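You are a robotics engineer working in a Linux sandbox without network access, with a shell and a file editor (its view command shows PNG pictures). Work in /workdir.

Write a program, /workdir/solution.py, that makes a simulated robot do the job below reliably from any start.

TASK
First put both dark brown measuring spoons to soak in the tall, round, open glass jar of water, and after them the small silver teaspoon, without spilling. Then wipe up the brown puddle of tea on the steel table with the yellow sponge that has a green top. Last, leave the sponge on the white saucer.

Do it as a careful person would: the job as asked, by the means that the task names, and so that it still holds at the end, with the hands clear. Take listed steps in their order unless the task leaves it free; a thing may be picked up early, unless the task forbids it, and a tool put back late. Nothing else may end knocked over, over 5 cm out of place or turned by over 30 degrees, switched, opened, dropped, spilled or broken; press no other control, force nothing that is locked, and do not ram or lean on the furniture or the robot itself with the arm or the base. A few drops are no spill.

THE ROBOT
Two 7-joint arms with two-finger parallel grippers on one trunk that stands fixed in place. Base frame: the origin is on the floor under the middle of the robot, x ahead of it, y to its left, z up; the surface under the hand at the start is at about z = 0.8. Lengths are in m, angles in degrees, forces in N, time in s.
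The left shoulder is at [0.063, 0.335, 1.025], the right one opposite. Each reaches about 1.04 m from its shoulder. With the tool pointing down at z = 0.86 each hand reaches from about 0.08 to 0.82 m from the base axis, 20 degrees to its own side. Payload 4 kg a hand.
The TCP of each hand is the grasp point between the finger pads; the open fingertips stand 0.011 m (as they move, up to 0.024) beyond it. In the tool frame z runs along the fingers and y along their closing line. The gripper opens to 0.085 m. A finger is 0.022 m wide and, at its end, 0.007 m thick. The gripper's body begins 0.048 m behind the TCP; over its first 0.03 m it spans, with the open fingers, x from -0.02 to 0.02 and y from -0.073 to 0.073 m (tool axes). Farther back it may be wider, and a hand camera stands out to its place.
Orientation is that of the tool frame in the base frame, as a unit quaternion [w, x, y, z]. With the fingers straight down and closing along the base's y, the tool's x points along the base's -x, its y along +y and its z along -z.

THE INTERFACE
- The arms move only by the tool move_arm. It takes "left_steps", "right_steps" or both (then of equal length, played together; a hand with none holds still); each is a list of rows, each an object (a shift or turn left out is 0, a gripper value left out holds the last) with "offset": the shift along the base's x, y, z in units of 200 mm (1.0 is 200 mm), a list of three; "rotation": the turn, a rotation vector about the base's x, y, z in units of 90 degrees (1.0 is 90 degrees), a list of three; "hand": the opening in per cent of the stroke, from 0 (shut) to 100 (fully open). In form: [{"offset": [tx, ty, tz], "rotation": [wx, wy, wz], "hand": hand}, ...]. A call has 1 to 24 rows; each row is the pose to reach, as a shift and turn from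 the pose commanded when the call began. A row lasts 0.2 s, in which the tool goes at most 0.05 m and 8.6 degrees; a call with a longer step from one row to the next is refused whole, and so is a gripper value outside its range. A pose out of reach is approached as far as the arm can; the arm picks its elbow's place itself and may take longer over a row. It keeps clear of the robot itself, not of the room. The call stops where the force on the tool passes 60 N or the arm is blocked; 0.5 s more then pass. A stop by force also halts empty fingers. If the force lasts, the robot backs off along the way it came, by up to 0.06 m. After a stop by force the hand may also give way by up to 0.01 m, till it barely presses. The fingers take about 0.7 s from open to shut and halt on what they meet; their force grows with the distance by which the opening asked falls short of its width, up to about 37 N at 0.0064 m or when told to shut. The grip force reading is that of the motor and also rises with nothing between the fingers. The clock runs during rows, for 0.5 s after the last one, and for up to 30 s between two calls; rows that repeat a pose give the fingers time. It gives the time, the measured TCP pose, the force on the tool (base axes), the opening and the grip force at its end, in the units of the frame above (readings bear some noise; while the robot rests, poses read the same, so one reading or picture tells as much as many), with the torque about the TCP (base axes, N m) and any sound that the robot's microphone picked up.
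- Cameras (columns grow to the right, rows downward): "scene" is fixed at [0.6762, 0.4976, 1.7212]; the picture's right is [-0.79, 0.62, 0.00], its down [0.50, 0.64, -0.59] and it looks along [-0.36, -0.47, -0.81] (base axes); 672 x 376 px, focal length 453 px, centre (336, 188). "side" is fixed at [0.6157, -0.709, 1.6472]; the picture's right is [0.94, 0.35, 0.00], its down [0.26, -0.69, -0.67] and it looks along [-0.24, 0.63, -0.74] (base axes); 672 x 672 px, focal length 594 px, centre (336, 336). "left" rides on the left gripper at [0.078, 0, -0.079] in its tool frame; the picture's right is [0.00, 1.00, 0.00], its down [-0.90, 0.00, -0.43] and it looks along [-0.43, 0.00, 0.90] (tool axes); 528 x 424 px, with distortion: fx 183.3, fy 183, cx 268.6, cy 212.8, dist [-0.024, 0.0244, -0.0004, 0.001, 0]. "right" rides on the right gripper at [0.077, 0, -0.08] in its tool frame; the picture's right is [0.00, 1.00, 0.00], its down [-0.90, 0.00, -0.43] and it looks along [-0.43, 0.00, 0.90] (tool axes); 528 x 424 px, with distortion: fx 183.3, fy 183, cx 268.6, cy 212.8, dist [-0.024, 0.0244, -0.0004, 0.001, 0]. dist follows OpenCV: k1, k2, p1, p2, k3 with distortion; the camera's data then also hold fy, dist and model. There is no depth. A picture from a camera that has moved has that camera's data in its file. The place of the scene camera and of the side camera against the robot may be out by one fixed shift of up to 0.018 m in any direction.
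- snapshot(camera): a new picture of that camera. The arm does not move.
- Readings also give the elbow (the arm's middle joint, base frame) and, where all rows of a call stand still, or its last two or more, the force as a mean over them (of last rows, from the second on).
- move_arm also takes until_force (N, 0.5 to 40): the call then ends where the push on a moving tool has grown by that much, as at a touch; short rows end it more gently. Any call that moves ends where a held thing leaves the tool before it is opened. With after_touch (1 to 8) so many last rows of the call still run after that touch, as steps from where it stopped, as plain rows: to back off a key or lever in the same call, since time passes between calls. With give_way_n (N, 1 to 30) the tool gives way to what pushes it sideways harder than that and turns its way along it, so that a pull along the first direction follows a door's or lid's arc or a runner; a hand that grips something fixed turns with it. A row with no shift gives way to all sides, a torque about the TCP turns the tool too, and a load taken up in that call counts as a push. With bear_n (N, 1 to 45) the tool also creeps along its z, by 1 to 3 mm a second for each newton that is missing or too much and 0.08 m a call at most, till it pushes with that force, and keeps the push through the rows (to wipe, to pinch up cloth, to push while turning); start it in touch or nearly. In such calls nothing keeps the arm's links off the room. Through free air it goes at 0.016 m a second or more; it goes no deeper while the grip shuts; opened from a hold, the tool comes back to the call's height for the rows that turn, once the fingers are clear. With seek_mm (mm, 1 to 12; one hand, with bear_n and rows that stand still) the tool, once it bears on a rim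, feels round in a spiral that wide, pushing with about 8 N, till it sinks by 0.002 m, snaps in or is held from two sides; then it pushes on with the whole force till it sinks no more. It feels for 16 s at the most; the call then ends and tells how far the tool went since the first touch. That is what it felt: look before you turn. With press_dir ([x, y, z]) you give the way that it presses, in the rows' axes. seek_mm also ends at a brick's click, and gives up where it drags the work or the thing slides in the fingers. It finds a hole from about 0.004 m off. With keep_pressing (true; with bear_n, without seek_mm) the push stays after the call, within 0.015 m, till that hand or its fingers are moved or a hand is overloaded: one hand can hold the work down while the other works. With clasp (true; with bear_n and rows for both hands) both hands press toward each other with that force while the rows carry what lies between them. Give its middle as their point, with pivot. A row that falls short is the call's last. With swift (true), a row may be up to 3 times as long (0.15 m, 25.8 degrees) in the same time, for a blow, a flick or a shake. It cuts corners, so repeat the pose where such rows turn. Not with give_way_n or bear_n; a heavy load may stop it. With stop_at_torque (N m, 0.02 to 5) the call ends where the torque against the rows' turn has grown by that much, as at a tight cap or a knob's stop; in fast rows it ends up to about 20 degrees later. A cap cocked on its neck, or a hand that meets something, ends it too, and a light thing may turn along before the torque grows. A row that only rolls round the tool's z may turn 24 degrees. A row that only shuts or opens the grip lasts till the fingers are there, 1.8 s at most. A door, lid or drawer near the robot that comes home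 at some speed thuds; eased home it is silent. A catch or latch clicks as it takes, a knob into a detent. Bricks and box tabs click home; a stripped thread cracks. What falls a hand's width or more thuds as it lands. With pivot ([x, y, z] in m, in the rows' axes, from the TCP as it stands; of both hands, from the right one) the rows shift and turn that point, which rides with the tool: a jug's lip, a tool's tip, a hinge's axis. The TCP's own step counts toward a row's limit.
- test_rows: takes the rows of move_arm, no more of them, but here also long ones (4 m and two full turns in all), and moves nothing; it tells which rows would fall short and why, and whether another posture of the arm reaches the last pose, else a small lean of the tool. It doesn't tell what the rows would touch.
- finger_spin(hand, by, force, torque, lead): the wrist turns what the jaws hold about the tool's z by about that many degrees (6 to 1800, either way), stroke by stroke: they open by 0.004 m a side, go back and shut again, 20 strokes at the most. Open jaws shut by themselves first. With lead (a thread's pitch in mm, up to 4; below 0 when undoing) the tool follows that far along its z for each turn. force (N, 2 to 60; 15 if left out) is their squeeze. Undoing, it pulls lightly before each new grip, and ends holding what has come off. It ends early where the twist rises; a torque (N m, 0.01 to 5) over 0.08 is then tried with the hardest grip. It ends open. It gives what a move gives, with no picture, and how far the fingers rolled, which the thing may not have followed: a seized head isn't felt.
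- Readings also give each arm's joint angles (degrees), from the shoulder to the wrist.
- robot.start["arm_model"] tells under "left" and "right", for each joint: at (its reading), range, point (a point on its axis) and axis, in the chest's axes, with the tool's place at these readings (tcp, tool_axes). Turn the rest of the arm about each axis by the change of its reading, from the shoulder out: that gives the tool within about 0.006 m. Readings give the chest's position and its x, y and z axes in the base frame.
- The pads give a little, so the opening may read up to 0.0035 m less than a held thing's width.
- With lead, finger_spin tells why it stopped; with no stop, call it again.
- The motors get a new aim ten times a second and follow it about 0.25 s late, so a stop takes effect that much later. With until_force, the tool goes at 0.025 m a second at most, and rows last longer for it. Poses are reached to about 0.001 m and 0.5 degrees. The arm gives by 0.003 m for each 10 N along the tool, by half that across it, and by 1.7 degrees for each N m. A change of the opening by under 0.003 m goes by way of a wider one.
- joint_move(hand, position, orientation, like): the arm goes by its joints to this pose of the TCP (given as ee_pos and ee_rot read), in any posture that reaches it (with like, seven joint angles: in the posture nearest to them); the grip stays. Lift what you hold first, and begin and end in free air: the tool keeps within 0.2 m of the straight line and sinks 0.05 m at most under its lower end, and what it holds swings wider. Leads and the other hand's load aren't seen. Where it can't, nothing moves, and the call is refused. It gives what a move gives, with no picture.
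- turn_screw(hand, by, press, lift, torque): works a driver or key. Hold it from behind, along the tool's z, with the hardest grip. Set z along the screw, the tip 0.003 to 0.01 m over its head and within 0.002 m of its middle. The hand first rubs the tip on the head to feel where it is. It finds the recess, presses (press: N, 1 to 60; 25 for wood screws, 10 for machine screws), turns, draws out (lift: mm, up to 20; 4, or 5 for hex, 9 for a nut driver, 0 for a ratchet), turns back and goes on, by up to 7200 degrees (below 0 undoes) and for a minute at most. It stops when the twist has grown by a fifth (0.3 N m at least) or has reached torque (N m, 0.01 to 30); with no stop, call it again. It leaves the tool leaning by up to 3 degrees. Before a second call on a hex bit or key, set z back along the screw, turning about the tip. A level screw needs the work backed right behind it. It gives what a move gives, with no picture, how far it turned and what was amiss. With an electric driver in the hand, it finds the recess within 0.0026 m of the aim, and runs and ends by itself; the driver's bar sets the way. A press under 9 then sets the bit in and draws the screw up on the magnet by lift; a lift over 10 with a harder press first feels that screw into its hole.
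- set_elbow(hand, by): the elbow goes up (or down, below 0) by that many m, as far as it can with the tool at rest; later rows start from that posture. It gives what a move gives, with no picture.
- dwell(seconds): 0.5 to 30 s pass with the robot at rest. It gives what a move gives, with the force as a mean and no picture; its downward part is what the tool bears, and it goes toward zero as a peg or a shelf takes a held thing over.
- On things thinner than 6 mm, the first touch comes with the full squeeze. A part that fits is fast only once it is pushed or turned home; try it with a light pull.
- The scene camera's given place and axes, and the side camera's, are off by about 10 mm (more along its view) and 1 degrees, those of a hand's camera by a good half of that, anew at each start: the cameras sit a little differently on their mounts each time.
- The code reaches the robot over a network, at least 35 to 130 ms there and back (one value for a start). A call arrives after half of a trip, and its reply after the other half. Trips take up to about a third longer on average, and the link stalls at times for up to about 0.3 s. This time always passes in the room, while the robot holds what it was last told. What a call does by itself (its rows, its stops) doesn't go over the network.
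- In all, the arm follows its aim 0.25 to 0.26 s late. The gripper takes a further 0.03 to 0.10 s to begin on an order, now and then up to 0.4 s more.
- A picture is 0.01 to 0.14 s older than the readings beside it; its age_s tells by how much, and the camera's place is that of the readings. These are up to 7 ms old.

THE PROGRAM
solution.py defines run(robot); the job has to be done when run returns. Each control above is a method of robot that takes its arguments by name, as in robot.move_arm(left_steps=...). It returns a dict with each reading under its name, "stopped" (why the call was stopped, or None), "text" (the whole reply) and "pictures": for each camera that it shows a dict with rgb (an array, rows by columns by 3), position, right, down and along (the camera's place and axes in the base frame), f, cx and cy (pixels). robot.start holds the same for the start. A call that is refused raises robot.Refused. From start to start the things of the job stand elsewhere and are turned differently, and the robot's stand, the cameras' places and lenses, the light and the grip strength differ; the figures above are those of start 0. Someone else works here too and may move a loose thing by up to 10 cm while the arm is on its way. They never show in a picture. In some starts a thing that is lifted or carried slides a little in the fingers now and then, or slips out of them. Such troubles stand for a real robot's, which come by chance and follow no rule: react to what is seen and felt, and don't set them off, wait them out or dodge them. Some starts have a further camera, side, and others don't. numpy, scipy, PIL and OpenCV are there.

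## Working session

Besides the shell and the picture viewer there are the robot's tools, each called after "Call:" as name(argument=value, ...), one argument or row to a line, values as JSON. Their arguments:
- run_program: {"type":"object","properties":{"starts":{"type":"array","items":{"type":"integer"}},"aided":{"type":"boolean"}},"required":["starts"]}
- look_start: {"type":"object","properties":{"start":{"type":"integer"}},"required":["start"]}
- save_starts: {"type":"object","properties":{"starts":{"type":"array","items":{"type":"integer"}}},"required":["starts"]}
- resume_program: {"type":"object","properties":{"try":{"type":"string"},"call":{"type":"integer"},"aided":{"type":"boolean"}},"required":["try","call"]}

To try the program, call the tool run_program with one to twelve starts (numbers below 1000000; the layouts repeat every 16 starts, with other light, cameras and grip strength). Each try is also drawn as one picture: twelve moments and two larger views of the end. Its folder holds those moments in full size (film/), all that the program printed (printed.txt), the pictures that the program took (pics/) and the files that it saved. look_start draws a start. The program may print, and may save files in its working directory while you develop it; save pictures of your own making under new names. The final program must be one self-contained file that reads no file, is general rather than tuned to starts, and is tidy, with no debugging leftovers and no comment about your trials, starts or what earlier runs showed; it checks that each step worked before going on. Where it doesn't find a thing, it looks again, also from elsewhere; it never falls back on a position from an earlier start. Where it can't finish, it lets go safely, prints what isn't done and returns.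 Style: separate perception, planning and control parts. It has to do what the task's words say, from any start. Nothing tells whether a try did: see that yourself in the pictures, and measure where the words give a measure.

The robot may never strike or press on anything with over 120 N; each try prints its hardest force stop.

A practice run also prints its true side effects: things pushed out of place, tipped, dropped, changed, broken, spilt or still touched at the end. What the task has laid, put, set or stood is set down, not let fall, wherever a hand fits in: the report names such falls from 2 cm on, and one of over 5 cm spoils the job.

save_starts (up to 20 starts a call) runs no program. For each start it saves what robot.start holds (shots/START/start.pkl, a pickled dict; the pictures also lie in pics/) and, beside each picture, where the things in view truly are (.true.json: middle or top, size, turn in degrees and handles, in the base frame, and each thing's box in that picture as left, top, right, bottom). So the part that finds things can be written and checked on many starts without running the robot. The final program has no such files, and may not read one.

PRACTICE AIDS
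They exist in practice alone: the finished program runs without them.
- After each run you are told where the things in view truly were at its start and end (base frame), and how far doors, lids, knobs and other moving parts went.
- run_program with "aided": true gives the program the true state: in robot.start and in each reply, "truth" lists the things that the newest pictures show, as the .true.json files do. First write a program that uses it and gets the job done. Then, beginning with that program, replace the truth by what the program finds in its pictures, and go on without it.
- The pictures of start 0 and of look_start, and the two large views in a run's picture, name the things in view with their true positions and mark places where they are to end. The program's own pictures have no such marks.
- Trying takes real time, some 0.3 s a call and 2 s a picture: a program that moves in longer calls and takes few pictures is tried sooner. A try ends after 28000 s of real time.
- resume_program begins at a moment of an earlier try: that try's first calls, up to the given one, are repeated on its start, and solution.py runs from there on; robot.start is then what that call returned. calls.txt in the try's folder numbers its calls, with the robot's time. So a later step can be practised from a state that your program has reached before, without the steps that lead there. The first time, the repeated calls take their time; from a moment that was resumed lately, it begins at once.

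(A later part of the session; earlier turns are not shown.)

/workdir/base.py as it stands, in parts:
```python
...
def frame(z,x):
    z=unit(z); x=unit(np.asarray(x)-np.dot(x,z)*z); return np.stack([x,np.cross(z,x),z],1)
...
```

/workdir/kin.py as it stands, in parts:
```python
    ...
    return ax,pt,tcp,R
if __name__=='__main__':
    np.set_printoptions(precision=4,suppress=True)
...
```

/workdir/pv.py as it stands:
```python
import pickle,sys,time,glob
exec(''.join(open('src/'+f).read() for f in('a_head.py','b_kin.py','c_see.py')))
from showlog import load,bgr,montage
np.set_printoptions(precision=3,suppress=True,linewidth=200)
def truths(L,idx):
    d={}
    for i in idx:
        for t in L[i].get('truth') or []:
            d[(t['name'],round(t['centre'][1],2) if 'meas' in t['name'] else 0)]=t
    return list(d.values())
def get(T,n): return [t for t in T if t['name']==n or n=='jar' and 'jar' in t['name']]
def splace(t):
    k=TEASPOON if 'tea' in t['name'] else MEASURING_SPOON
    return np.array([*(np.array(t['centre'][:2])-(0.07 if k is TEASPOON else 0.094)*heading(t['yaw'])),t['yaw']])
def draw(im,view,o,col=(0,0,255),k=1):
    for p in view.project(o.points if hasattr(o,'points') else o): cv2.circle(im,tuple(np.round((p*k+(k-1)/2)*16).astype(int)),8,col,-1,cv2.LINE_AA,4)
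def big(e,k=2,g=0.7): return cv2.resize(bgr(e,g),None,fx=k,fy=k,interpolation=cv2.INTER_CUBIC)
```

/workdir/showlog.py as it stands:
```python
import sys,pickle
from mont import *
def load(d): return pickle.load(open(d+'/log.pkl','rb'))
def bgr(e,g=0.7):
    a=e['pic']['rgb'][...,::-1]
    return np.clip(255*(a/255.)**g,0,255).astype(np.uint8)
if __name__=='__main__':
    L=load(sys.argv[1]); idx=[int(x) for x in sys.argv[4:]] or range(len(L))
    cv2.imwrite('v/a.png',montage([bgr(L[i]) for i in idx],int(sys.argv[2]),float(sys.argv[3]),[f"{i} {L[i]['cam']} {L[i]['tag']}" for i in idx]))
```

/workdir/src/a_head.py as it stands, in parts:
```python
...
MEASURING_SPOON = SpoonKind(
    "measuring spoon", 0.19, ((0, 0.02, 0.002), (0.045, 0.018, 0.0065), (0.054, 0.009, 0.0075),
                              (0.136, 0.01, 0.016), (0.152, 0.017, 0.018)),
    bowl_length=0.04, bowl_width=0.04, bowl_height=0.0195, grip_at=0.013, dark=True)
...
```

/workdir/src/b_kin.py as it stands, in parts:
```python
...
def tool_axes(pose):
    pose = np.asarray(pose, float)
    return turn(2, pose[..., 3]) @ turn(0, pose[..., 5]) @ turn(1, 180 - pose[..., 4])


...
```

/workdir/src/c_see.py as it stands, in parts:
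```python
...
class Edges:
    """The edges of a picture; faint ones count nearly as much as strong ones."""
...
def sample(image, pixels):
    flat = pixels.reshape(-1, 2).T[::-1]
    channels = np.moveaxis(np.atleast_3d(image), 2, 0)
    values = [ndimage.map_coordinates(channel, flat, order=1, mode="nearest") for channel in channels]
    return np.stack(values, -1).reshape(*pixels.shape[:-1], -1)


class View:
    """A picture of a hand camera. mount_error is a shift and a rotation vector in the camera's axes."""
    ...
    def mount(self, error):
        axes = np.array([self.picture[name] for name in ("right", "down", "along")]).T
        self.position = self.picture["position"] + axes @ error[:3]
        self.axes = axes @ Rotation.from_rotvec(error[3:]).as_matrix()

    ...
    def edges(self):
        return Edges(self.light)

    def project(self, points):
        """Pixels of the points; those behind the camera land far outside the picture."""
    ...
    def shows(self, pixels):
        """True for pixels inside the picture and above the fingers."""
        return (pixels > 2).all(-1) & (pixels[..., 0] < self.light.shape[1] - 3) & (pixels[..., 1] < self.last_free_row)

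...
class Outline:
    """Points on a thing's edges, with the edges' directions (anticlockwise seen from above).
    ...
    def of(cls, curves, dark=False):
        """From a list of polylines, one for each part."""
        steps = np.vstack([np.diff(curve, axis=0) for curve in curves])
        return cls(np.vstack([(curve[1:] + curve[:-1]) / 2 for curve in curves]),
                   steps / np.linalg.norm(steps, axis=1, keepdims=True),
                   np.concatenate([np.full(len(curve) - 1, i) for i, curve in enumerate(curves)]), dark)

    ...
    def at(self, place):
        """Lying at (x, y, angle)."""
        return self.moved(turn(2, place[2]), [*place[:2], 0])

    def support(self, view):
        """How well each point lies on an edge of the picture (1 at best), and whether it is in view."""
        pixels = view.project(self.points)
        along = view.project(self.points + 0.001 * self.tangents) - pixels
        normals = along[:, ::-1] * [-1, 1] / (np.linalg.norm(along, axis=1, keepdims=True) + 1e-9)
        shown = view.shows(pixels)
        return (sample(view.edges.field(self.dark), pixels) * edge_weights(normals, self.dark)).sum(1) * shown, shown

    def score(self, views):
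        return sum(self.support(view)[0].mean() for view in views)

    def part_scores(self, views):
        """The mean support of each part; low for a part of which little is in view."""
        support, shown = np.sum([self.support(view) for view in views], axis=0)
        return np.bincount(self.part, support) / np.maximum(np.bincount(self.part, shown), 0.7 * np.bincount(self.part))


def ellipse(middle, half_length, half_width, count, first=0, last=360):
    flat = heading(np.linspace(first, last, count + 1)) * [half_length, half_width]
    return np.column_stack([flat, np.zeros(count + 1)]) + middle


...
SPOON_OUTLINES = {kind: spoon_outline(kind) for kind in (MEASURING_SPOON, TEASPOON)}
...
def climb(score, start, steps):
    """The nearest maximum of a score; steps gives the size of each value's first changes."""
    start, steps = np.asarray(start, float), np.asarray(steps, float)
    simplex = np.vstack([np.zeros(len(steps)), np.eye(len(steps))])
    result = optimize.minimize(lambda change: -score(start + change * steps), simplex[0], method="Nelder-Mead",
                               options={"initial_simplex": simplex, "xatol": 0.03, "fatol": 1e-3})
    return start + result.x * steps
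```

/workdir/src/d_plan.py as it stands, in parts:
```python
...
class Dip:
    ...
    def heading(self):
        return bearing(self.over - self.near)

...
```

View /workdir/v/a.png

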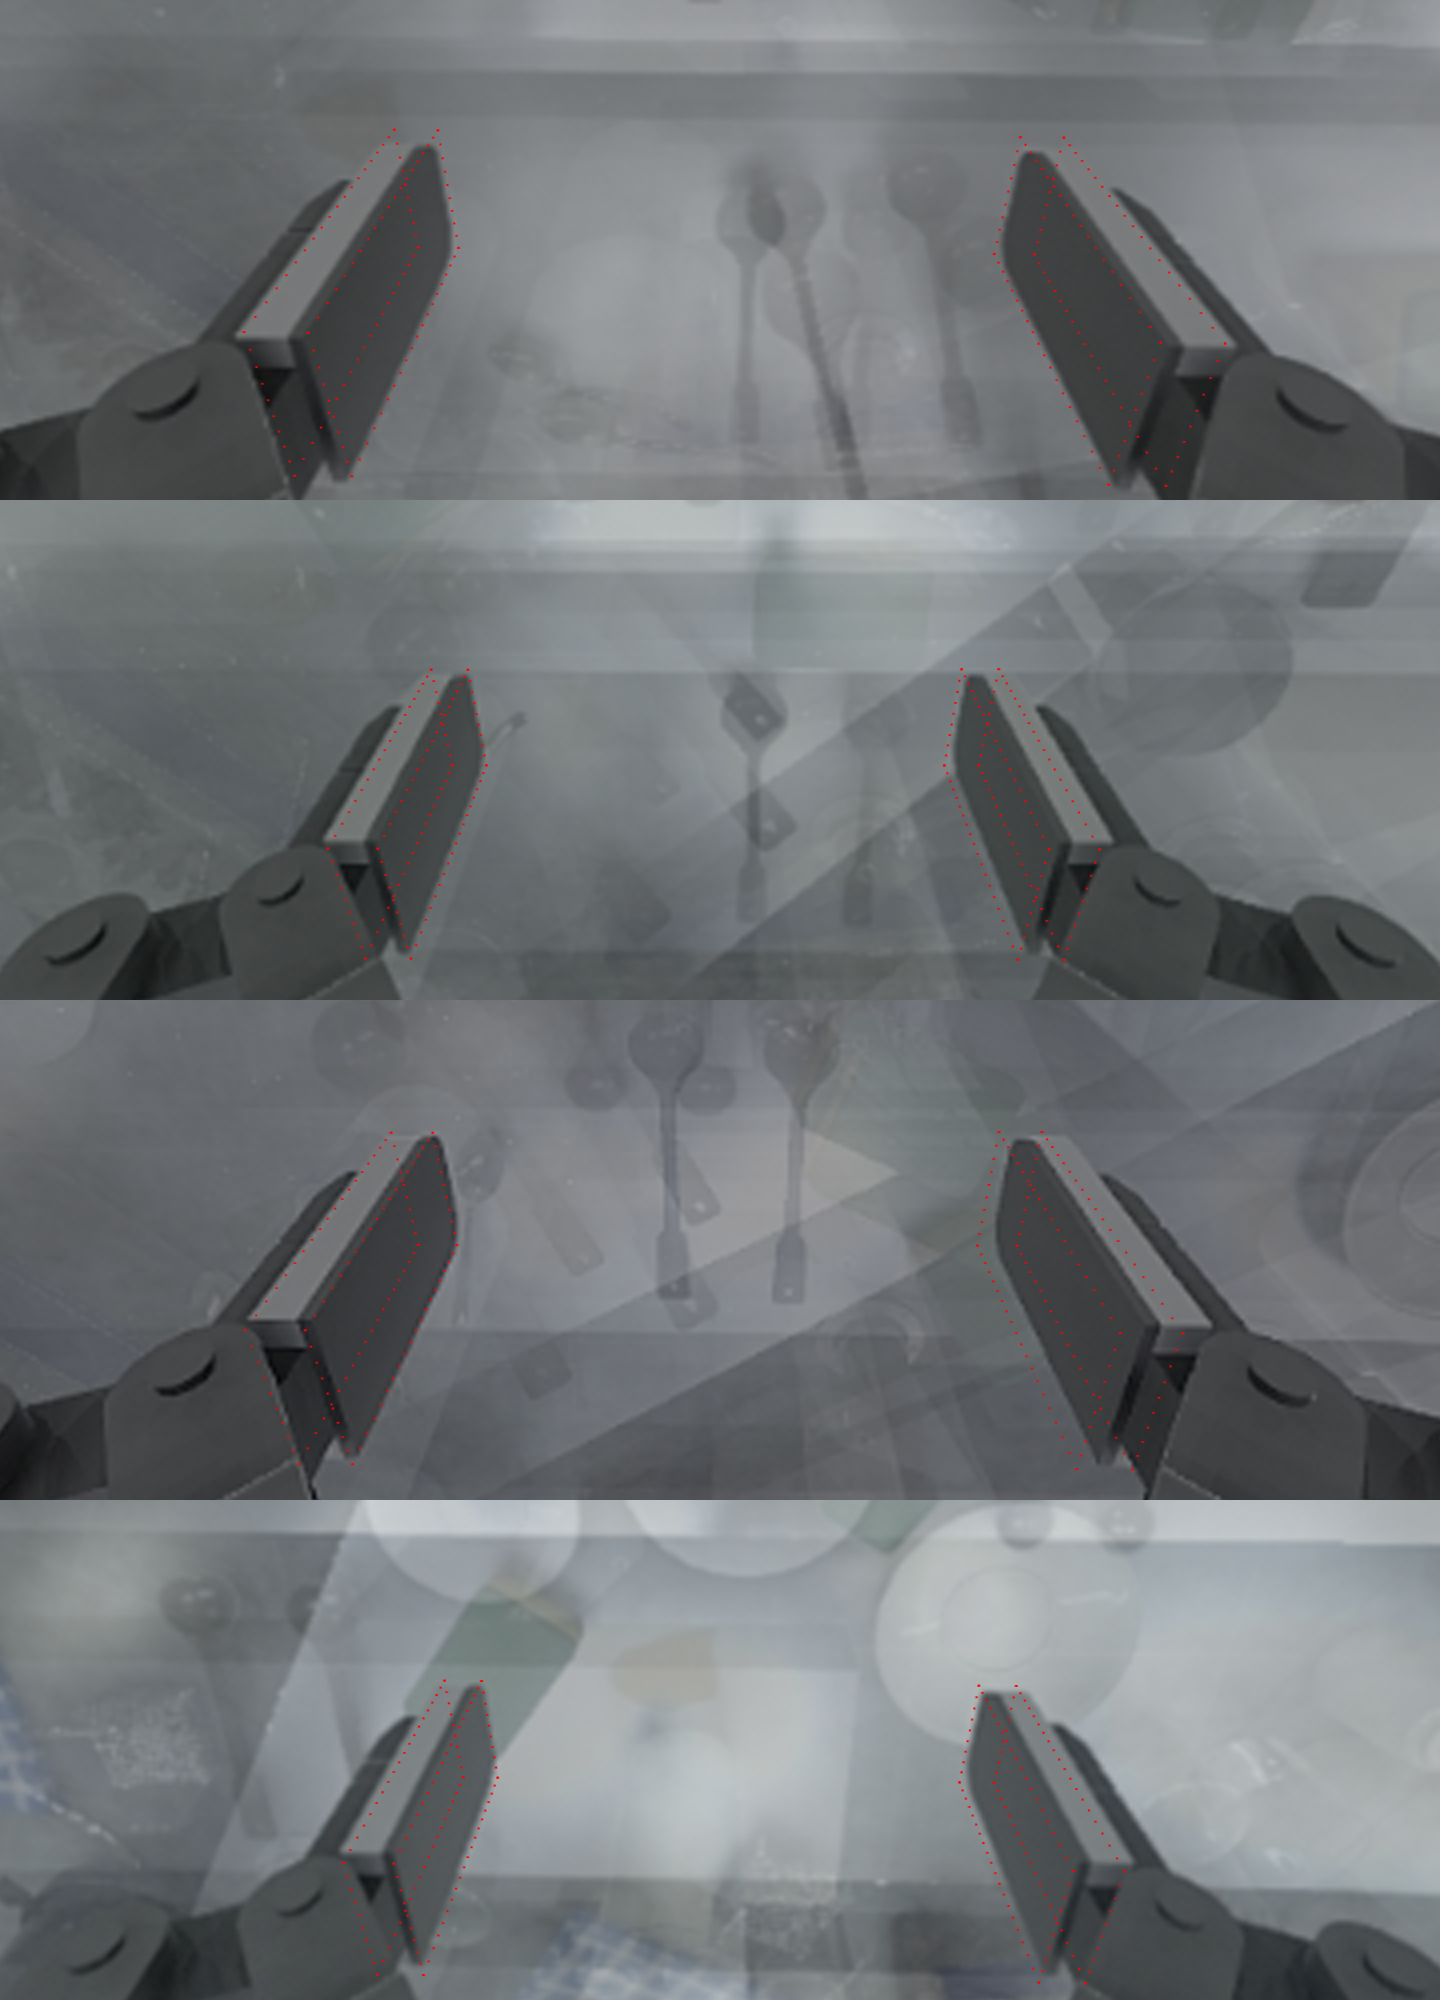

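```bash
cd /workdir && cat > /tmp/f2.py <<'E'
exec(open('pv.py').read())
from scipy.optimize import least_squares
R=pickle.load(open('mounts.pkl','rb'))
def tool(e):
    r=e['read']; c=e['cam']; w,x,y,z=r[c+'_ee_rot']; return Rotation.from_quat([x,y,z,w]).as_matrix(),np.array(r[c+'_ee_pos'])
def handview(n,side):
    L=load(f'runs/007_start{n}'); E=[e for e in L if e['cam']==side][:4]
    p=dict(E[1]['pic']); A,o=tool(E[1]); p['rgb']=np.mean([e['pic']['rgb'] for e in E],0)
    p['position']=(p['position']-o)@A
    for k in('right','down','along'): p[k]=np.array(p[k])@A
    v=View(p); v.last_free_row=420; return v
def pads(m):
    yi,yo,xn,xf,zt,zb,yi2,yf,yf2=m
    C=[]
    for s in(1,-1):
        c=[np.linspace([xn,s*yi2,zb+0.002],[xn,s*yi,zt-0.003],20),np.linspace([xn-0.003,s*yi,zt],[xf+0.003,s*yf,zt],8),np.linspace([xf,s*yf,zt-0.003],[xf,s*yf2,zb+0.003],20),
           np.linspace([xn,s*yo,zb+0.002],[xn,s*yo,zt-0.013],14)[::-1],np.linspace([xn,s*(yo-0.001),zb],[xn,s*(yi2+0.001),zb],6)[::-1]]
        C+=[x[::-1] if s>0 else x for x in c]
    return Outline.of(C,True)
def edge_points(view,o,reach):
    p=view.project(o.points); a=view.project(o.points+0.001*o.tangents)-p; n=a[:,::-1]*[-1,1]/np.linalg.norm(a,axis=1,keepdims=True)
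    s=np.arange(-reach,reach+.01,0.1)
    G=view.edges.gradient; P=(p[:,None]+s[:,None]*n[:,None])
    g=sum(ndimage.map_coordinates(G[...,c],[P[...,1],P[...,0]],order=3)*n[:,None,c] for c in(0,1))
    k=g.argmax(1); ok=(k>0)&(k<len(s)-1)&(g.max(1)>0.02)
    return ok,(p+s[k,None]*n),n
m=np.array([0.0432,0.0502,0.011,-0.0105,0.0105,-0.0265,0.0432,0.0432,0.0432])
HV={k:handview(*k) for k in R}
v=HV[0,'left']; v.mount(R[0,'left']); print(pads(m).part_scores([v]))
if __name__=='__main__':
  F={}
  for k,v in HV.items():
    o=pads(m)
    def sc(e): v.mount(e); return o.score([v])
    F[k]=np.r_[climb(lambda t:sc(np.r_[t,R[k][3:]]),R[k][:3],[0.001]*3),R[k][3:]]
  for it in range(3):
    o=pads(m); M={}
    for k,v in HV.items(): v.mount(F[k]); M[k]=edge_points(v,o,2.5)
    keys=list(HV); sig=np.array([.001,.001,.001,.003,.003,.003])
    def res(x):
        o=pads(x[:9]); r=[]
        for i,k in enumerate(keys):
            e=x[9+6*i:15+6*i]; v=HV[k]; v.mount(e); ok,q,n=M[k]
            r+=[((v.project(o.points)-q)*n).sum(1)[ok]/0.5,(e-R[k])/sig]
        return np.concatenate(r+[(x[:9]-m)/0.002])
    f=least_squares(res,np.r_[m,np.concatenate([F[k] for k in keys])],loss='soft_l1',x_scale=0.001,max_nfev=15)
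    m=f.x[:9]; F={k:f.x[9+6*i:15+6*i] for i,k in enumerate(keys)}; print((m*1000).round(2),np.median(np.abs(f.fun))*0.5)
  for k in keys: d=F[k]-R[k]; print(k,(d[:3]*1000).round(1),np.degrees(d[3:]).round(2),np.degrees(R[k][3:]).round(2))
  pickle.dump((m,F),open('mounts2.pkl','wb'))
E
time python /tmp/f2.py
```

```text
[-0.66  -0.972 -0.968 -0.959  0.774 -0.751 -0.982 -0.943 -0.925  0.662]
[ 41.97  48.49  11.79  -8.71   7.29 -27.88  41.79  41.16  42.1 ] 0.1638903110704385
[ 40.63  46.92  13.9   -4.77   3.5  -29.56  40.43  39.28  40.42] 0.15029582433347793
[ 39.35  45.47  15.88  -1.85   0.19 -31.03  39.08  37.45  39.16] 0.15335169419631955
(0, 'left') [ 5.6  2.5 -2.9] [-0.01  0.03 -0.07] [ 0.67  0.29 -0.68]
(0, 'right') [  2.6 -11.8   3.4] [0.01 0.53 0.03] [-0.74 -0.23 -0.05]
(1, 'left') [3.4 0.5 3.9] [-0.02 -0.03 -0.23] [-0.71 -0.4   0.2 ]
(1, 'right') [ 3.3  1.  -1. ] [-0.02  0.03 -0.04] [-0.59 -1.06  0.53]
(2, 'left') [4.3 0.3 0.8] [-0.01 -0.05 -0.08] [ 0.35 -0.21  0.6 ]
(2, 'right') [ 2.2  1.  -0.6] [-0.02  0.01 -0.06] [-0.1   0.46 -0.07]
(3, 'left') [ 3.   0.  -2.4] [ 0.06 -0.01 -0.02] [ 0.09 -0.3  -0.33]
(3, 'right') [ 3.   0.1 -0.9] [0.02 0.06 0.  ] [-0.27  0.19  0.41]
(4, 'left') [ 2.2  0.9 -0.1] [-0.02 -0.   -0.17] [-0.13 -0.85  0.19]
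(4, 'right') [-1.2  4.1  3.9] [ 0.05 -0.1  -0.02] [ 0.19 -0.05  0.37]
(5, 'left') [ 0.3 -4.6 -0.4] [-0.01  0.05  0.03] [-0.56 -0.15  0.17]
(5, 'right') [3.2 0.4 1.1] [ 0.04  0.04 -0.04] [-0.68  0.02  0.1 ]
(6, 'left') [11.3 -5.2 -0.9] [ 0.06  0.08 -0.16] [-0.22  0.52 -0.45]
(6, 'right') [ 5.6  2.1 -2.4] [-0.01 -0.02 -0.09] [ 0.09 -0.42  0.28]
(7, 'left') [ 2.3  1.  -0.6] [-0.04  0.12  0.09] [-0.06  0.48  0.37]
(7, 'right') [ 4.4  4.2 -3.9] [-0.15  0.23 -0.08] [ 0.35  0.78 -0.23]
(8, 'left') [ 5.1 -0.5  4.9] [ 0.09 -0.05 -0.55] [0.18 0.74 0.19]
(8, 'right') [ 7.7 -2.   5.2] [0.05 0.07 0.03] [-0.19 -0.36 -0.52]
(9, 'left') [1.4 1.6 1.2] [-0.03  0.17  0.17] [-0.22 -0.45  0.08]
(9, 'right') [-2.3 -3.4  2.9] [ 0.09 -0.1  -0.06] [-0.27  0.66 -0.44]
(10, 'left') [ 5.8 -1.8 -1.1] [ 0.02 -0.04 -0.09] [-0.61 -0.33 -0.15]
(10, 'right') [ 0.2 -5.5  2.8] [ 0.04 -0.09 -0.5 ] [-0.66  1.01 -0.27]
(11, 'left') [-0.8 -4.6  3.4] [0.04 0.02 0.04] [-0.82 -0.21 -0.42]
(11, 'right') [ 0.7 -0.2 -2.6] [-0.    0.02 -0.04] [-0.63  0.05 -0.36]
real	0m46.127s
user	0m46.894s
sys	0m2.792s
```

```bash
cd /workdir && sed -i 's/np.linspace(\[xn,s\*(yo-0.001),zb\],\[xn,s\*(yi2+0.001),zb\],6)\[::-1\]/np.linspace([xn,s*(yo-0.001),zb],[xn,s*(yi2+0.001),zb],6)/; s/x\[::-1\] if s>0 else x/x[::-1] if s<0 else x/' /tmp/f2.py && time python /tmp/f2.py
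```

```text
[0.66  0.972 0.968 0.959 0.774 0.751 0.982 0.943 0.925 0.662]
[ 43.74  49.16  12.83 -10.93  12.17 -27.23  43.91  43.56  43.52] 0.11206738960734965
[ 43.9   49.45  12.49 -10.85  12.3  -26.91  44.22  43.55  43.5 ] 0.11156925999707139
[ 43.99  49.54  12.36 -11.09  12.53 -26.82  44.3   43.67  43.61] 0.10346485934810346
(0, 'left') [-0.1 -1.2  0.2] [-0.01  0.06  0.1 ] [ 0.67  0.29 -0.68]
(0, 'right') [-0.4  0.3  0. ] [ 0.1   0.11 -0.09] [-0.74 -0.23 -0.05]
(1, 'left') [-0.7  0.4  0.5] [-0.01  0.05  0.01] [-0.71 -0.4   0.2 ]
(1, 'right') [-0.7 -0.  -0.5] [-0.02  0.01 -0.03] [-0.59 -1.06  0.53]
(2, 'left') [-1.1 -2.3 -1. ] [-0.05  0.11 -0.07] [ 0.35 -0.21  0.6 ]
(2, 'right') [-1.6 -0.2 -0.8] [-0.01  0.18 -0.04] [-0.1   0.46 -0.07]
(3, 'left') [-1.  -1.1 -1.7] [0.01 0.07 0.12] [ 0.09 -0.3  -0.33]
(3, 'right') [-1.1 -0.8  0.2] [ 0.03 -0.01  0.04] [-0.27  0.19  0.41]
(4, 'left') [-1.8  0.4  0.5] [-0.01  0.06 -0.21] [-0.13 -0.85  0.19]
(4, 'right') [-0.5 -2.5 -1.8] [-0.14 -0.14 -0.07] [ 0.19 -0.05  0.37]
(5, 'left') [ 0.3  1.5 -0.7] [0.06 0.07 0.05] [-0.56 -0.15  0.17]
(5, 'right') [-0.9  0.6 -0.3] [ 0.24 -0.11 -0.27] [-0.68  0.02  0.1 ]
(6, 'left') [-0.6  1.4 -0.2] [0.06 0.04 0.04] [-0.22  0.52 -0.45]
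(6, 'right') [-0.4 -1.4 -0.6] [ 0.07 -0.1  -0.11] [ 0.09 -0.42  0.28]
(7, 'left') [-1.9 -0.1  0.3] [-0.02  0.03  0.03] [-0.06  0.48  0.37]
(7, 'right') [-0.6 -0.5 -1. ] [ 0.07  0.   -0.  ] [ 0.35  0.78 -0.23]
(8, 'left') [-0.1 -1.6  0.6] [ 0.06  0.08 -0.05] [0.18 0.74 0.19]
(8, 'right') [-0.2  0.2 -0.2] [-0.03 -0.08 -0.1 ] [-0.19 -0.36 -0.52]
(9, 'left') [-3.   0.5  1.5] [ 0.04 -0.    0.29] [-0.22 -0.45  0.08]
(9, 'right') [ 1.5 -3.3  0.2] [-0.12 -0.01 -0.03] [-0.27  0.66 -0.44]
(10, 'left') [-1.4  1.   1.2] [ 0.2  -0.02 -0.16] [-0.61 -0.33 -0.15]
(10, 'right') [0.2 2.3 0.4] [ 0.17  0.19 -0.02] [-0.66  1.01 -0.27]
(11, 'left') [-0.6  2.5  1.7] [0.14 0.06 0.28] [-0.82 -0.21 -0.42]
(11, 'right') [0.7 3.9 1.8] [ 0.33 -0.01 -0.06] [-0.63  0.05 -0.36]
real	0m34.094s
user	0m35.161s
sys	0m3.055s
```

```bash
cd /workdir && cat >> src/c_see.py <<'E'


def pad_outline():
    """The edges of the wide open finger pads that a hand's own camera sees, in the tool frame."""
    inner, outer, near, far, tip, root = 0.0438, 0.0494, 0.0122, -0.0108, 0.012, -0.0268
    lines = np.array([[(near, inner, root + 0.002), (near, inner, tip - 0.003)],
                      [(near - 0.003, inner, tip), (far + 0.003, inner, tip)],
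                      [(far, inner, tip - 0.003), (far, inner, root + 0.003)],
                      [(near, outer, tip - 0.013), (near, outer, root + 0.002)],
                      [(near, outer - 0.001, root), (near, inner + 0.001, root)]])
    lines = np.vstack([lines, lines[:, ::-1] * [1, -1, 1]])
    return Outline.of([np.linspace(a, b, 5 + int(np.linalg.norm(b - a) / 0.002)) for a, b in lines], dark=True)


def find_mount_error(pictures, tool_pose):
    """How a hand camera really sits, from where it sees the open fingers; tool_pose goes with the last picture."""
    axes, last = tool_axes(tool_pose), pictures[-1]
    view = View({**last, "rgb": np.mean([picture["rgb"] for picture in pictures], 0),
                 "position": (last["position"] - tool_pose[:3]) @ axes,
                 **{name: last[name] @ axes for name in ("right", "down", "along")}})
    view.last_free_row = len(view.light)
    pads = pad_outline()

    def fit(error):
        view.mount(error)
        return pads.score([view]) - PRIOR * ((error[3:] / np.radians(0.5)) ** 2).sum()

    shifts = itertools.product(*(np.arange(-reach, reach, 0.003) for reach in (0.018, 0.018, 0.027)))
    view.edges = Edges(view.light, blur=2.5)
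    error = max((np.array([*shift, 0, 0, 0]) for shift in shifts), key=fit)
    for blur in (2.5, 0.8, 0.8):
        view.edges = Edges(view.light, blur)
        error = climb(fit, error, [0.001] * 3 + [0.003] * 3)
    return error if fit(error) > 0.5 else np.zeros(6)
PRIOR=0.001
E
cat >> pv.py <<'E'
def tpose(e):
    r=e['read']; c=e['cam']; w,x,y,z=r[c+'_ee_rot']
    yaw,roll,pitch=(Rotation.from_quat([x,y,z,w])*Rotation.from_euler('y',180,degrees=True)).as_euler('ZXY',degrees=True)
    return np.array([*r[c+'_ee_pos'],yaw,-pitch,roll])
def calib(L,side,n=4):
    E=[e for e in L if e['cam']==side and e['read'][side+'_opening']>0.083][:n]
    return find_mount_error([e['pic'] for e in E],tpose(E[-1]))
E
cat > /tmp/t.py <<'E'
exec(open('pv.py').read())
R=pickle.load(open('mounts.pkl','rb'))
from multiprocessing import Pool
def one(n):
    global PRIOR
    L=load(f'runs/007_start{n}'); off=len(L)-16; T=truths(L,range(4+off,16+off)); out=[]
    for PRIOR in(0.0002,0.002,0.1,None):
        e=calib(L,'left') if PRIOR else R[n,'left']; err=[]
        for i in(7,8,9,10):
            v=View(L[i+off]['pic'],e); o=SPOON_OUTLINES[MEASURING_SPOON]
            for t in get(T,'measuring spoon'):
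                p0=splace(t)
                if o.at(p0).support(v)[1].mean()<0.95: continue
                p=climb(lambda p:o.at(p).score([v]),p0,[0.002,0.002,1]); m=lambda p:p[:2]+0.095*heading(p[2]); err.append(m(p)-m(p0))
        out.append((np.array(err)*1000,np.degrees((e-R[n,'left'])[3:])))
    return out
with Pool(2) as P: O=P.map(one,range(12))
for n,o in enumerate(O): print(n,' | '.join(f"{np.linalg.norm(a,axis=1).mean():.1f} {np.linalg.norm(a,axis=1).max():.1f} {r.round(2)}" for a,r in o))
for k in range(4): a=np.vstack([o[k][0] for o in O]); print(a.mean(0),a.std(0),np.mean([o[k][1] for o in O],0),np.std([o[k][1] for o in O],0))
E
time OMP_NUM_THREADS=1 python /tmp/t.py
```

```text
0 2.1 3.4 [0.47 0.11 0.01] | 3.3 5.4 [-0.27 -0.32  0.25] | 5.6 8.4 [-0.66 -0.31  0.64] | 1.3 1.8 [0. 0. 0.]
1 3.9 6.3 [ 1.09  0.33 -0.05] | 2.5 4.8 [ 0.78  0.38 -0.11] | 2.4 4.4 [ 0.71  0.4  -0.19] | 1.9 2.1 [0. 0. 0.]
2 1.5 2.3 [ 0.1   0.36 -0.16] | 1.2 1.6 [-0.22  0.34 -0.28] | 2.5 3.1 [-0.34  0.23 -0.56] | 1.2 2.0 [0. 0. 0.]
3 6.3 8.7 [0.73 0.24 0.05] | 2.7 5.0 [0.04 0.26 0.19] | 2.9 4.7 [-0.09  0.3   0.32] | 2.2 3.4 [0. 0. 0.]
4 2.5 5.4 [ 0.42  0.59 -0.33] | 2.8 5.7 [ 0.24  0.7  -0.34] | 3.9 6.7 [ 0.13  0.83 -0.23] | 2.2 3.9 [0. 0. 0.]
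5 3.1 5.5 [ 0.79 -0.02  0.16] | 2.7 4.6 [0.63 0.22 0.04] | 2.6 4.1 [ 0.56  0.15 -0.16] | 1.8 2.5 [0. 0. 0.]
6 2.9 7.2 [0.73 0.05 0.3 ] | 3.5 5.2 [ 0.47 -0.32  0.39] | 4.1 5.9 [ 0.23 -0.5   0.46] | 3.6 4.7 [0. 0. 0.]
7 2.0 4.6 [0.37 0.06 0.15] | 2.1 2.9 [ 0.15 -0.13  0.09] | 3.8 6.8 [ 0.06 -0.44 -0.3 ] | 1.7 2.7 [0. 0. 0.]
8 2.1 4.6 [0.47 0.19 0.13] | 3.0 5.4 [-0.08 -0.3   0.32] | 4.8 8.8 [-0.17 -0.7  -0.14] | 1.8 2.4 [0. 0. 0.]
9 3.0 6.6 [0.9  0.27 0.33] | 3.0 4.5 [0.37 0.45 0.16] | 2.8 3.7 [ 0.22  0.45 -0.07] | 2.8 3.3 [0. 0. 0.]
10 3.9 7.1 [1.08 0.25 0.08] | 2.5 5.7 [0.74 0.32 0.04] | 2.5 5.5 [0.61 0.32 0.14] | 2.2 3.0 [0. 0. 0.]
11 3.0 6.8 [ 1.14 -0.    0.26] | 2.2 5.4 [0.88 0.17 0.18] | 3.1 5.8 [0.82 0.2  0.4 ] | 2.7 4.2 [0. 0. 0.]
[-0.449 -1.007] [3.191 1.72 ] [0.69  0.203 0.077] [0.314 0.168 0.183]
[-1.415 -0.143] [2.156 1.659] [0.311 0.147 0.077] [0.379 0.324 0.216]
[-1.597  0.316] [2.468 2.529] [0.175 0.078 0.025] [0.43  0.44  0.346]
[-1.752  0.575] [1.179 0.757] [0. 0. 0.] [0. 0. 0.]
real	0m57.974s
user	1m48.019s
sys	0m2.990s
```

```bash
cd /workdir && cat > /tmp/f3.py <<'E'
__name__='x'; exec(open('/tmp/f2.py').read())
m,F=pickle.load(open('mounts2.pkl','rb')); m=np.array([0.0438,0.0494,0.0122,-0.0108,0.012,-0.0268,0.0438,0.0438,0.0438])
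TV={};TR={}
for n,side in HV:
    L=load(f'runs/007_start{n}'); off=len(L)-16; TR[n]=truths(L,range(4+off,16+off)); TV[n,side]=[View(e['pic']) for e in L if e['cam']==side]; del L
def things(n,g):
    O=[]
    for t in get(TR[n],'measuring spoon'):
        p=splace(t); p[:2]+=g[0]*heading(p[2]); o=SPOON_OUTLINES[MEASURING_SPOON].at(p); o.points=o.points+[0,0,g[1]]; O.append(o)
    o=Outline.of([ellipse([0,0,0.82+g[2]],0.0745+g[3],0.0745+g[3],90)]).at([*get(TR[n],'saucer')[0]['centre'][:2],0])
    return O+[o]
def edge2(view,o,reach):
    p=view.project(o.points); a=view.project(o.points+0.001*o.tangents)-p; n=a[:,::-1]*[-1,1]/(np.linalg.norm(a,axis=1,keepdims=True)+1e-9)
    ok=view.shows(p); s=np.arange(-reach,reach+.01,0.2)
    g=(sample(view.edges.gradient,p[:,None]+s[:,None]*n[:,None])*n[:,None]).sum(-1)
    if not o.dark: g=np.abs(g)
    w=np.maximum(g-0.6*g.max(1,keepdims=True),0); k=g.argmax(1); ok&=(k>0)&(k<len(s)-1)&(g.max(1)>0.02)
    return ok,p+((w*s).sum(1)/(w.sum(1)+1e-9))[:,None]*n,n
g=np.array([-0.0015,0,0,0,0.]); keys=list(HV)
for it in range(5):
    x0=np.r_[m,g]; H=np.zeros((14+144,)*2); b=np.zeros(14+144); rs=[]
    for i,k in enumerate(keys):
        v=HV[k]; v.mount(F[k]); M=edge_points(v,pads(m),2.0); MT=[]
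        for u in TV[k]: u.mount(F[k]); MT.append([edge2(u,o,2.4) for o in things(k[0],g)])
        def res(x):
            v.mount(x[14:]); ok,q,n=M; r=[((v.project(pads(x[:9]).points)-q)*n).sum(1)[ok]/0.2]; O=things(k[0],x[9:14])
            for u,mt in zip(TV[k],MT):
                u.mount(x[14:]); r+=[(((u.project(o.points)-q)*n).sum(1)[ok]+x[13]*1000*o.dark)/1.0 for o,(ok,q,n) in zip(O,mt)]
            return np.concatenate(r)
        x=np.r_[x0,F[k]]; r=res(x); J=np.stack([(res(x+1e-5*d)-r)/1e-5 for d in np.eye(20)],1); w=1/np.sqrt(1+r*r); rs.append(np.median(np.abs(r)))
        idx=np.r_[:14,14+6*i:20+6*i]; H[np.ix_(idx,idx)]+=J.T@(J*w[:,None]); b[idx]-=J.T@(w*r)
    d=np.linalg.solve(H+np.eye(len(H))*1e3,b); m=m+d[:9]; g=g+d[9:14]
    for i,k in enumerate(keys): F[k]=F[k]+d[14+6*i:20+6*i]
    A=np.array(list(F.values())); print((m*1000).round(2),(g*1000).round(2),np.mean(rs).round(2),(A.mean(0)[:3]*1000).round(1),np.degrees(A.mean(0)[3:]).round(2),np.degrees(A.std(0)[3:]).round(2))
pickle.dump((m,F),open('mounts3.pkl','wb'))
E
time python /tmp/f3.py
```

```text
[0.66  0.972 0.968 0.959 0.774 0.751 0.982 0.943 0.925 0.662]
[ 43.53  49.08  12.36 -10.82  13.99 -24.91  43.93  43.28  43.19] [-1.87 -2.69 -2.1   0.4   0.21] 0.75 [-0.5 -2.2  2. ] [-0.14  0.08 -0.04] [0.29 0.49 0.36]
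[ 43.42  48.89  12.41 -10.7   14.43 -24.42  43.72  43.1   43.02] [-1.93 -3.51 -2.72  0.44  0.27] 0.47 [-0.5 -2.3  2.8] [-0.11  0.08 -0.03] [0.28 0.49 0.37]
[ 43.44  48.87  12.31 -10.76  14.69 -24.17  43.69  43.06  42.98] [-1.95 -3.85 -2.97  0.43  0.3 ] 0.45 [-0.5 -2.3  3.1] [-0.09  0.08 -0.03] [0.28 0.48 0.37]
[ 43.47  48.9   12.23 -10.85  14.89 -24.    43.71  43.08  43.  ] [-1.94 -4.02 -3.07  0.43  0.31] 0.45 [-0.5 -2.3  3.2] [-0.08  0.08 -0.02] [0.28 0.48 0.37]
[ 43.5   48.93  12.16 -10.91  14.99 -23.93  43.73  43.11  43.02] [-1.94 -4.09 -3.11  0.42  0.31] 0.45 [-0.5 -2.3  3.2] [-0.08  0.08 -0.02] [0.28 0.48 0.37]
real	0m36.598s
user	0m24.813s
sys	0m11.919s
```

```bash
cd /workdir && sed -i 's/d=np.linalg.solve(H+np.eye(len(H))\*1e3,b)/H[10,10]+=1e14; H[11,11]+=1e14; d=np.linalg.solve(H+np.eye(len(H))*1e3,b)/' /tmp/f3.py && time python /tmp/f3.py
```

```text
[0.66  0.972 0.968 0.959 0.774 0.751 0.982 0.943 0.925 0.662]
[ 43.36  48.89  12.62 -10.47  11.07 -27.69  43.75  43.11  43.02] [-1.93 -0.    0.    0.42  0.2 ] 0.75 [-0.5 -1.1 -0.3] [-0.12  0.08 -0.05] [0.29 0.49 0.36]
[ 43.2   48.63  12.76 -10.23  10.61 -28.05  43.48  42.87  42.79] [-2.01 -0.    0.    0.47  0.27] 0.48 [-0.5 -0.8 -0.3] [-0.09  0.09 -0.04] [0.28 0.48 0.37]
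[ 43.2   48.6   12.69 -10.25  10.53 -28.13  43.44  42.83  42.74] [-2.02 -0.    0.    0.46  0.29] 0.45 [-0.5 -0.7 -0.3] [-0.07  0.1  -0.04] [0.27 0.48 0.37]
[ 43.25  48.65  12.57 -10.38  10.6  -28.11  43.48  42.86  42.77] [-2.01 -0.    0.    0.46  0.3 ] 0.44 [-0.5 -0.6 -0.3] [-0.06  0.1  -0.03] [0.27 0.48 0.37]
[ 43.29  48.69  12.48 -10.47  10.66 -28.07  43.51  42.89  42.8 ] [-2.01 -0.    0.    0.46  0.3 ] 0.44 [-0.5 -0.5 -0.3] [-0.06  0.1  -0.03] [0.27 0.48 0.37]
real	0m36.685s
user	0m25.257s
sys	0m11.592s
```

```bash
cd /workdir && python - <<'E'
s=open('src/c_see.py').read()
a=s.index('    inner, outer, near, far, tip, root'); b=s.index('    lines = np.vstack([lines')
s=s[:a]+'''    near, far, tip, root = 0.0125, -0.0105, 0.0107, -0.0281
    face, bevel, back = 0.04285, 0.0434, 0.0487
    lines = np.array([[(near, bevel, root + 0.002), (near, bevel, tip - 0.003)],
                      [(near - 0.003, bevel, tip), (far + 0.003, face, tip)],
                      [(far, face, tip - 0.003), (far, face, root + 0.003)],
                      [(near, back, tip - 0.013), (near, back, root + 0.002)],
                      [(near, back - 0.001, root), (near, bevel + 0.001, root)]])
'''+s[b:]
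open('src/c_see.py','w').write(s)
s=open('pv.py').read().replace('else 0.094','else 0.096'); open('pv.py','w').write(s)
s=open('/tmp/t.py').read().replace("R=pickle.load(open('mounts.pkl','rb'))","R=pickle.load(open('mounts3.pkl','rb'))[1]").replace('(0.0002,0.002,0.1,None)','(0.00005,0.0002,0.0006,None)'); open('/tmp/t.py','w').write(s)
E
time OMP_NUM_THREADS=1 python /tmp/t.py
```

```text
0 7.3 7.9 [ 1.38 -0.06 -0.01] | 5.3 6.0 [ 1.03  0.1  -0.06] | 2.9 4.0 [ 0.6  -0.17  0.08] | 1.2 1.6 [0. 0. 0.]
1 8.1 9.4 [ 1.57  0.14 -0.13] | 3.4 4.7 [ 0.72  0.26 -0.1 ] | 3.4 5.2 [ 0.69  0.38 -0.18] | 1.0 2.3 [0. 0. 0.]
2 7.3 8.5 [ 1.44  0.05 -0.2 ] | 3.7 5.0 [ 0.75  0.02 -0.25] | 3.4 5.1 [ 0.66  0.17 -0.38] | 1.9 2.7 [0. 0. 0.]
3 10.2 11.1 [ 1.52 -0.06  0.09] | 6.7 7.6 [ 0.92 -0.01  0.11] | 5.1 5.8 [0.57 0.24 0.04] | 1.1 1.9 [0. 0. 0.]
4 6.2 6.8 [ 1.09  0.22 -0.26] | 5.4 5.9 [ 0.95  0.16 -0.24] | 4.2 5.6 [ 0.6   0.54 -0.43] | 1.5 2.2 [0. 0. 0.]
5 8.4 9.6 [ 1.31  0.33 -0.03] | 7.1 8.2 [ 1.09  0.32 -0.  ] | 4.5 5.0 [0.69 0.12 0.08] | 0.9 1.6 [0. 0. 0.]
6 7.4 11.4 [ 1.61 -0.11  0.39] | 6.3 9.5 [1.14 0.07 0.3 ] | 3.8 6.6 [ 0.72 -0.22  0.3 ] | 1.9 3.2 [0. 0. 0.]
7 5.1 6.2 [ 0.91 -0.42  0.17] | 4.1 5.3 [ 0.76 -0.44  0.2 ] | 2.0 2.9 [ 0.35 -0.3   0.1 ] | 1.0 1.5 [0. 0. 0.]
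8 6.1 7.0 [1.3 0.1 0.1] | 3.3 4.9 [ 0.82 -0.18  0.29] | 2.6 3.8 [ 0.63 -0.25  0.23] | 1.1 2.0 [0. 0. 0.]
9 6.2 7.4 [ 1.17 -0.34  0.03] | 5.6 6.7 [ 1.05 -0.1  -0.08] | 4.7 5.8 [ 0.84  0.05 -0.17] | 1.1 2.0 [0. 0. 0.]
10 10.1 11.1 [ 1.91 -0.01  0.08] | 6.2 7.0 [ 1.22 -0.08  0.12] | 5.1 5.8 [1.   0.02 0.06] | 1.1 1.6 [0. 0. 0.]
11 7.6 9.6 [ 1.33 -0.18  0.21] | 7.0 8.9 [ 1.22 -0.06  0.15] | 5.1 6.4 [0.8  0.18 0.01] | 1.7 2.6 [0. 0. 0.]
[ 3.59  -1.893] [5.608 3.382] [ 1.379 -0.028  0.037] [0.251 0.208 0.174]
[ 2.305 -1.479] [4.219 2.474] [0.973 0.004 0.036] [0.171 0.196 0.18 ]
[ 1.616 -0.947] [3.148 1.909] [ 0.679  0.064 -0.023] [0.154 0.251 0.216]
[0.039 0.599] [1.161 0.668] [0. 0. 0.] [0. 0. 0.]
real	0m58.637s
user	1m51.530s
sys	0m3.469s
```

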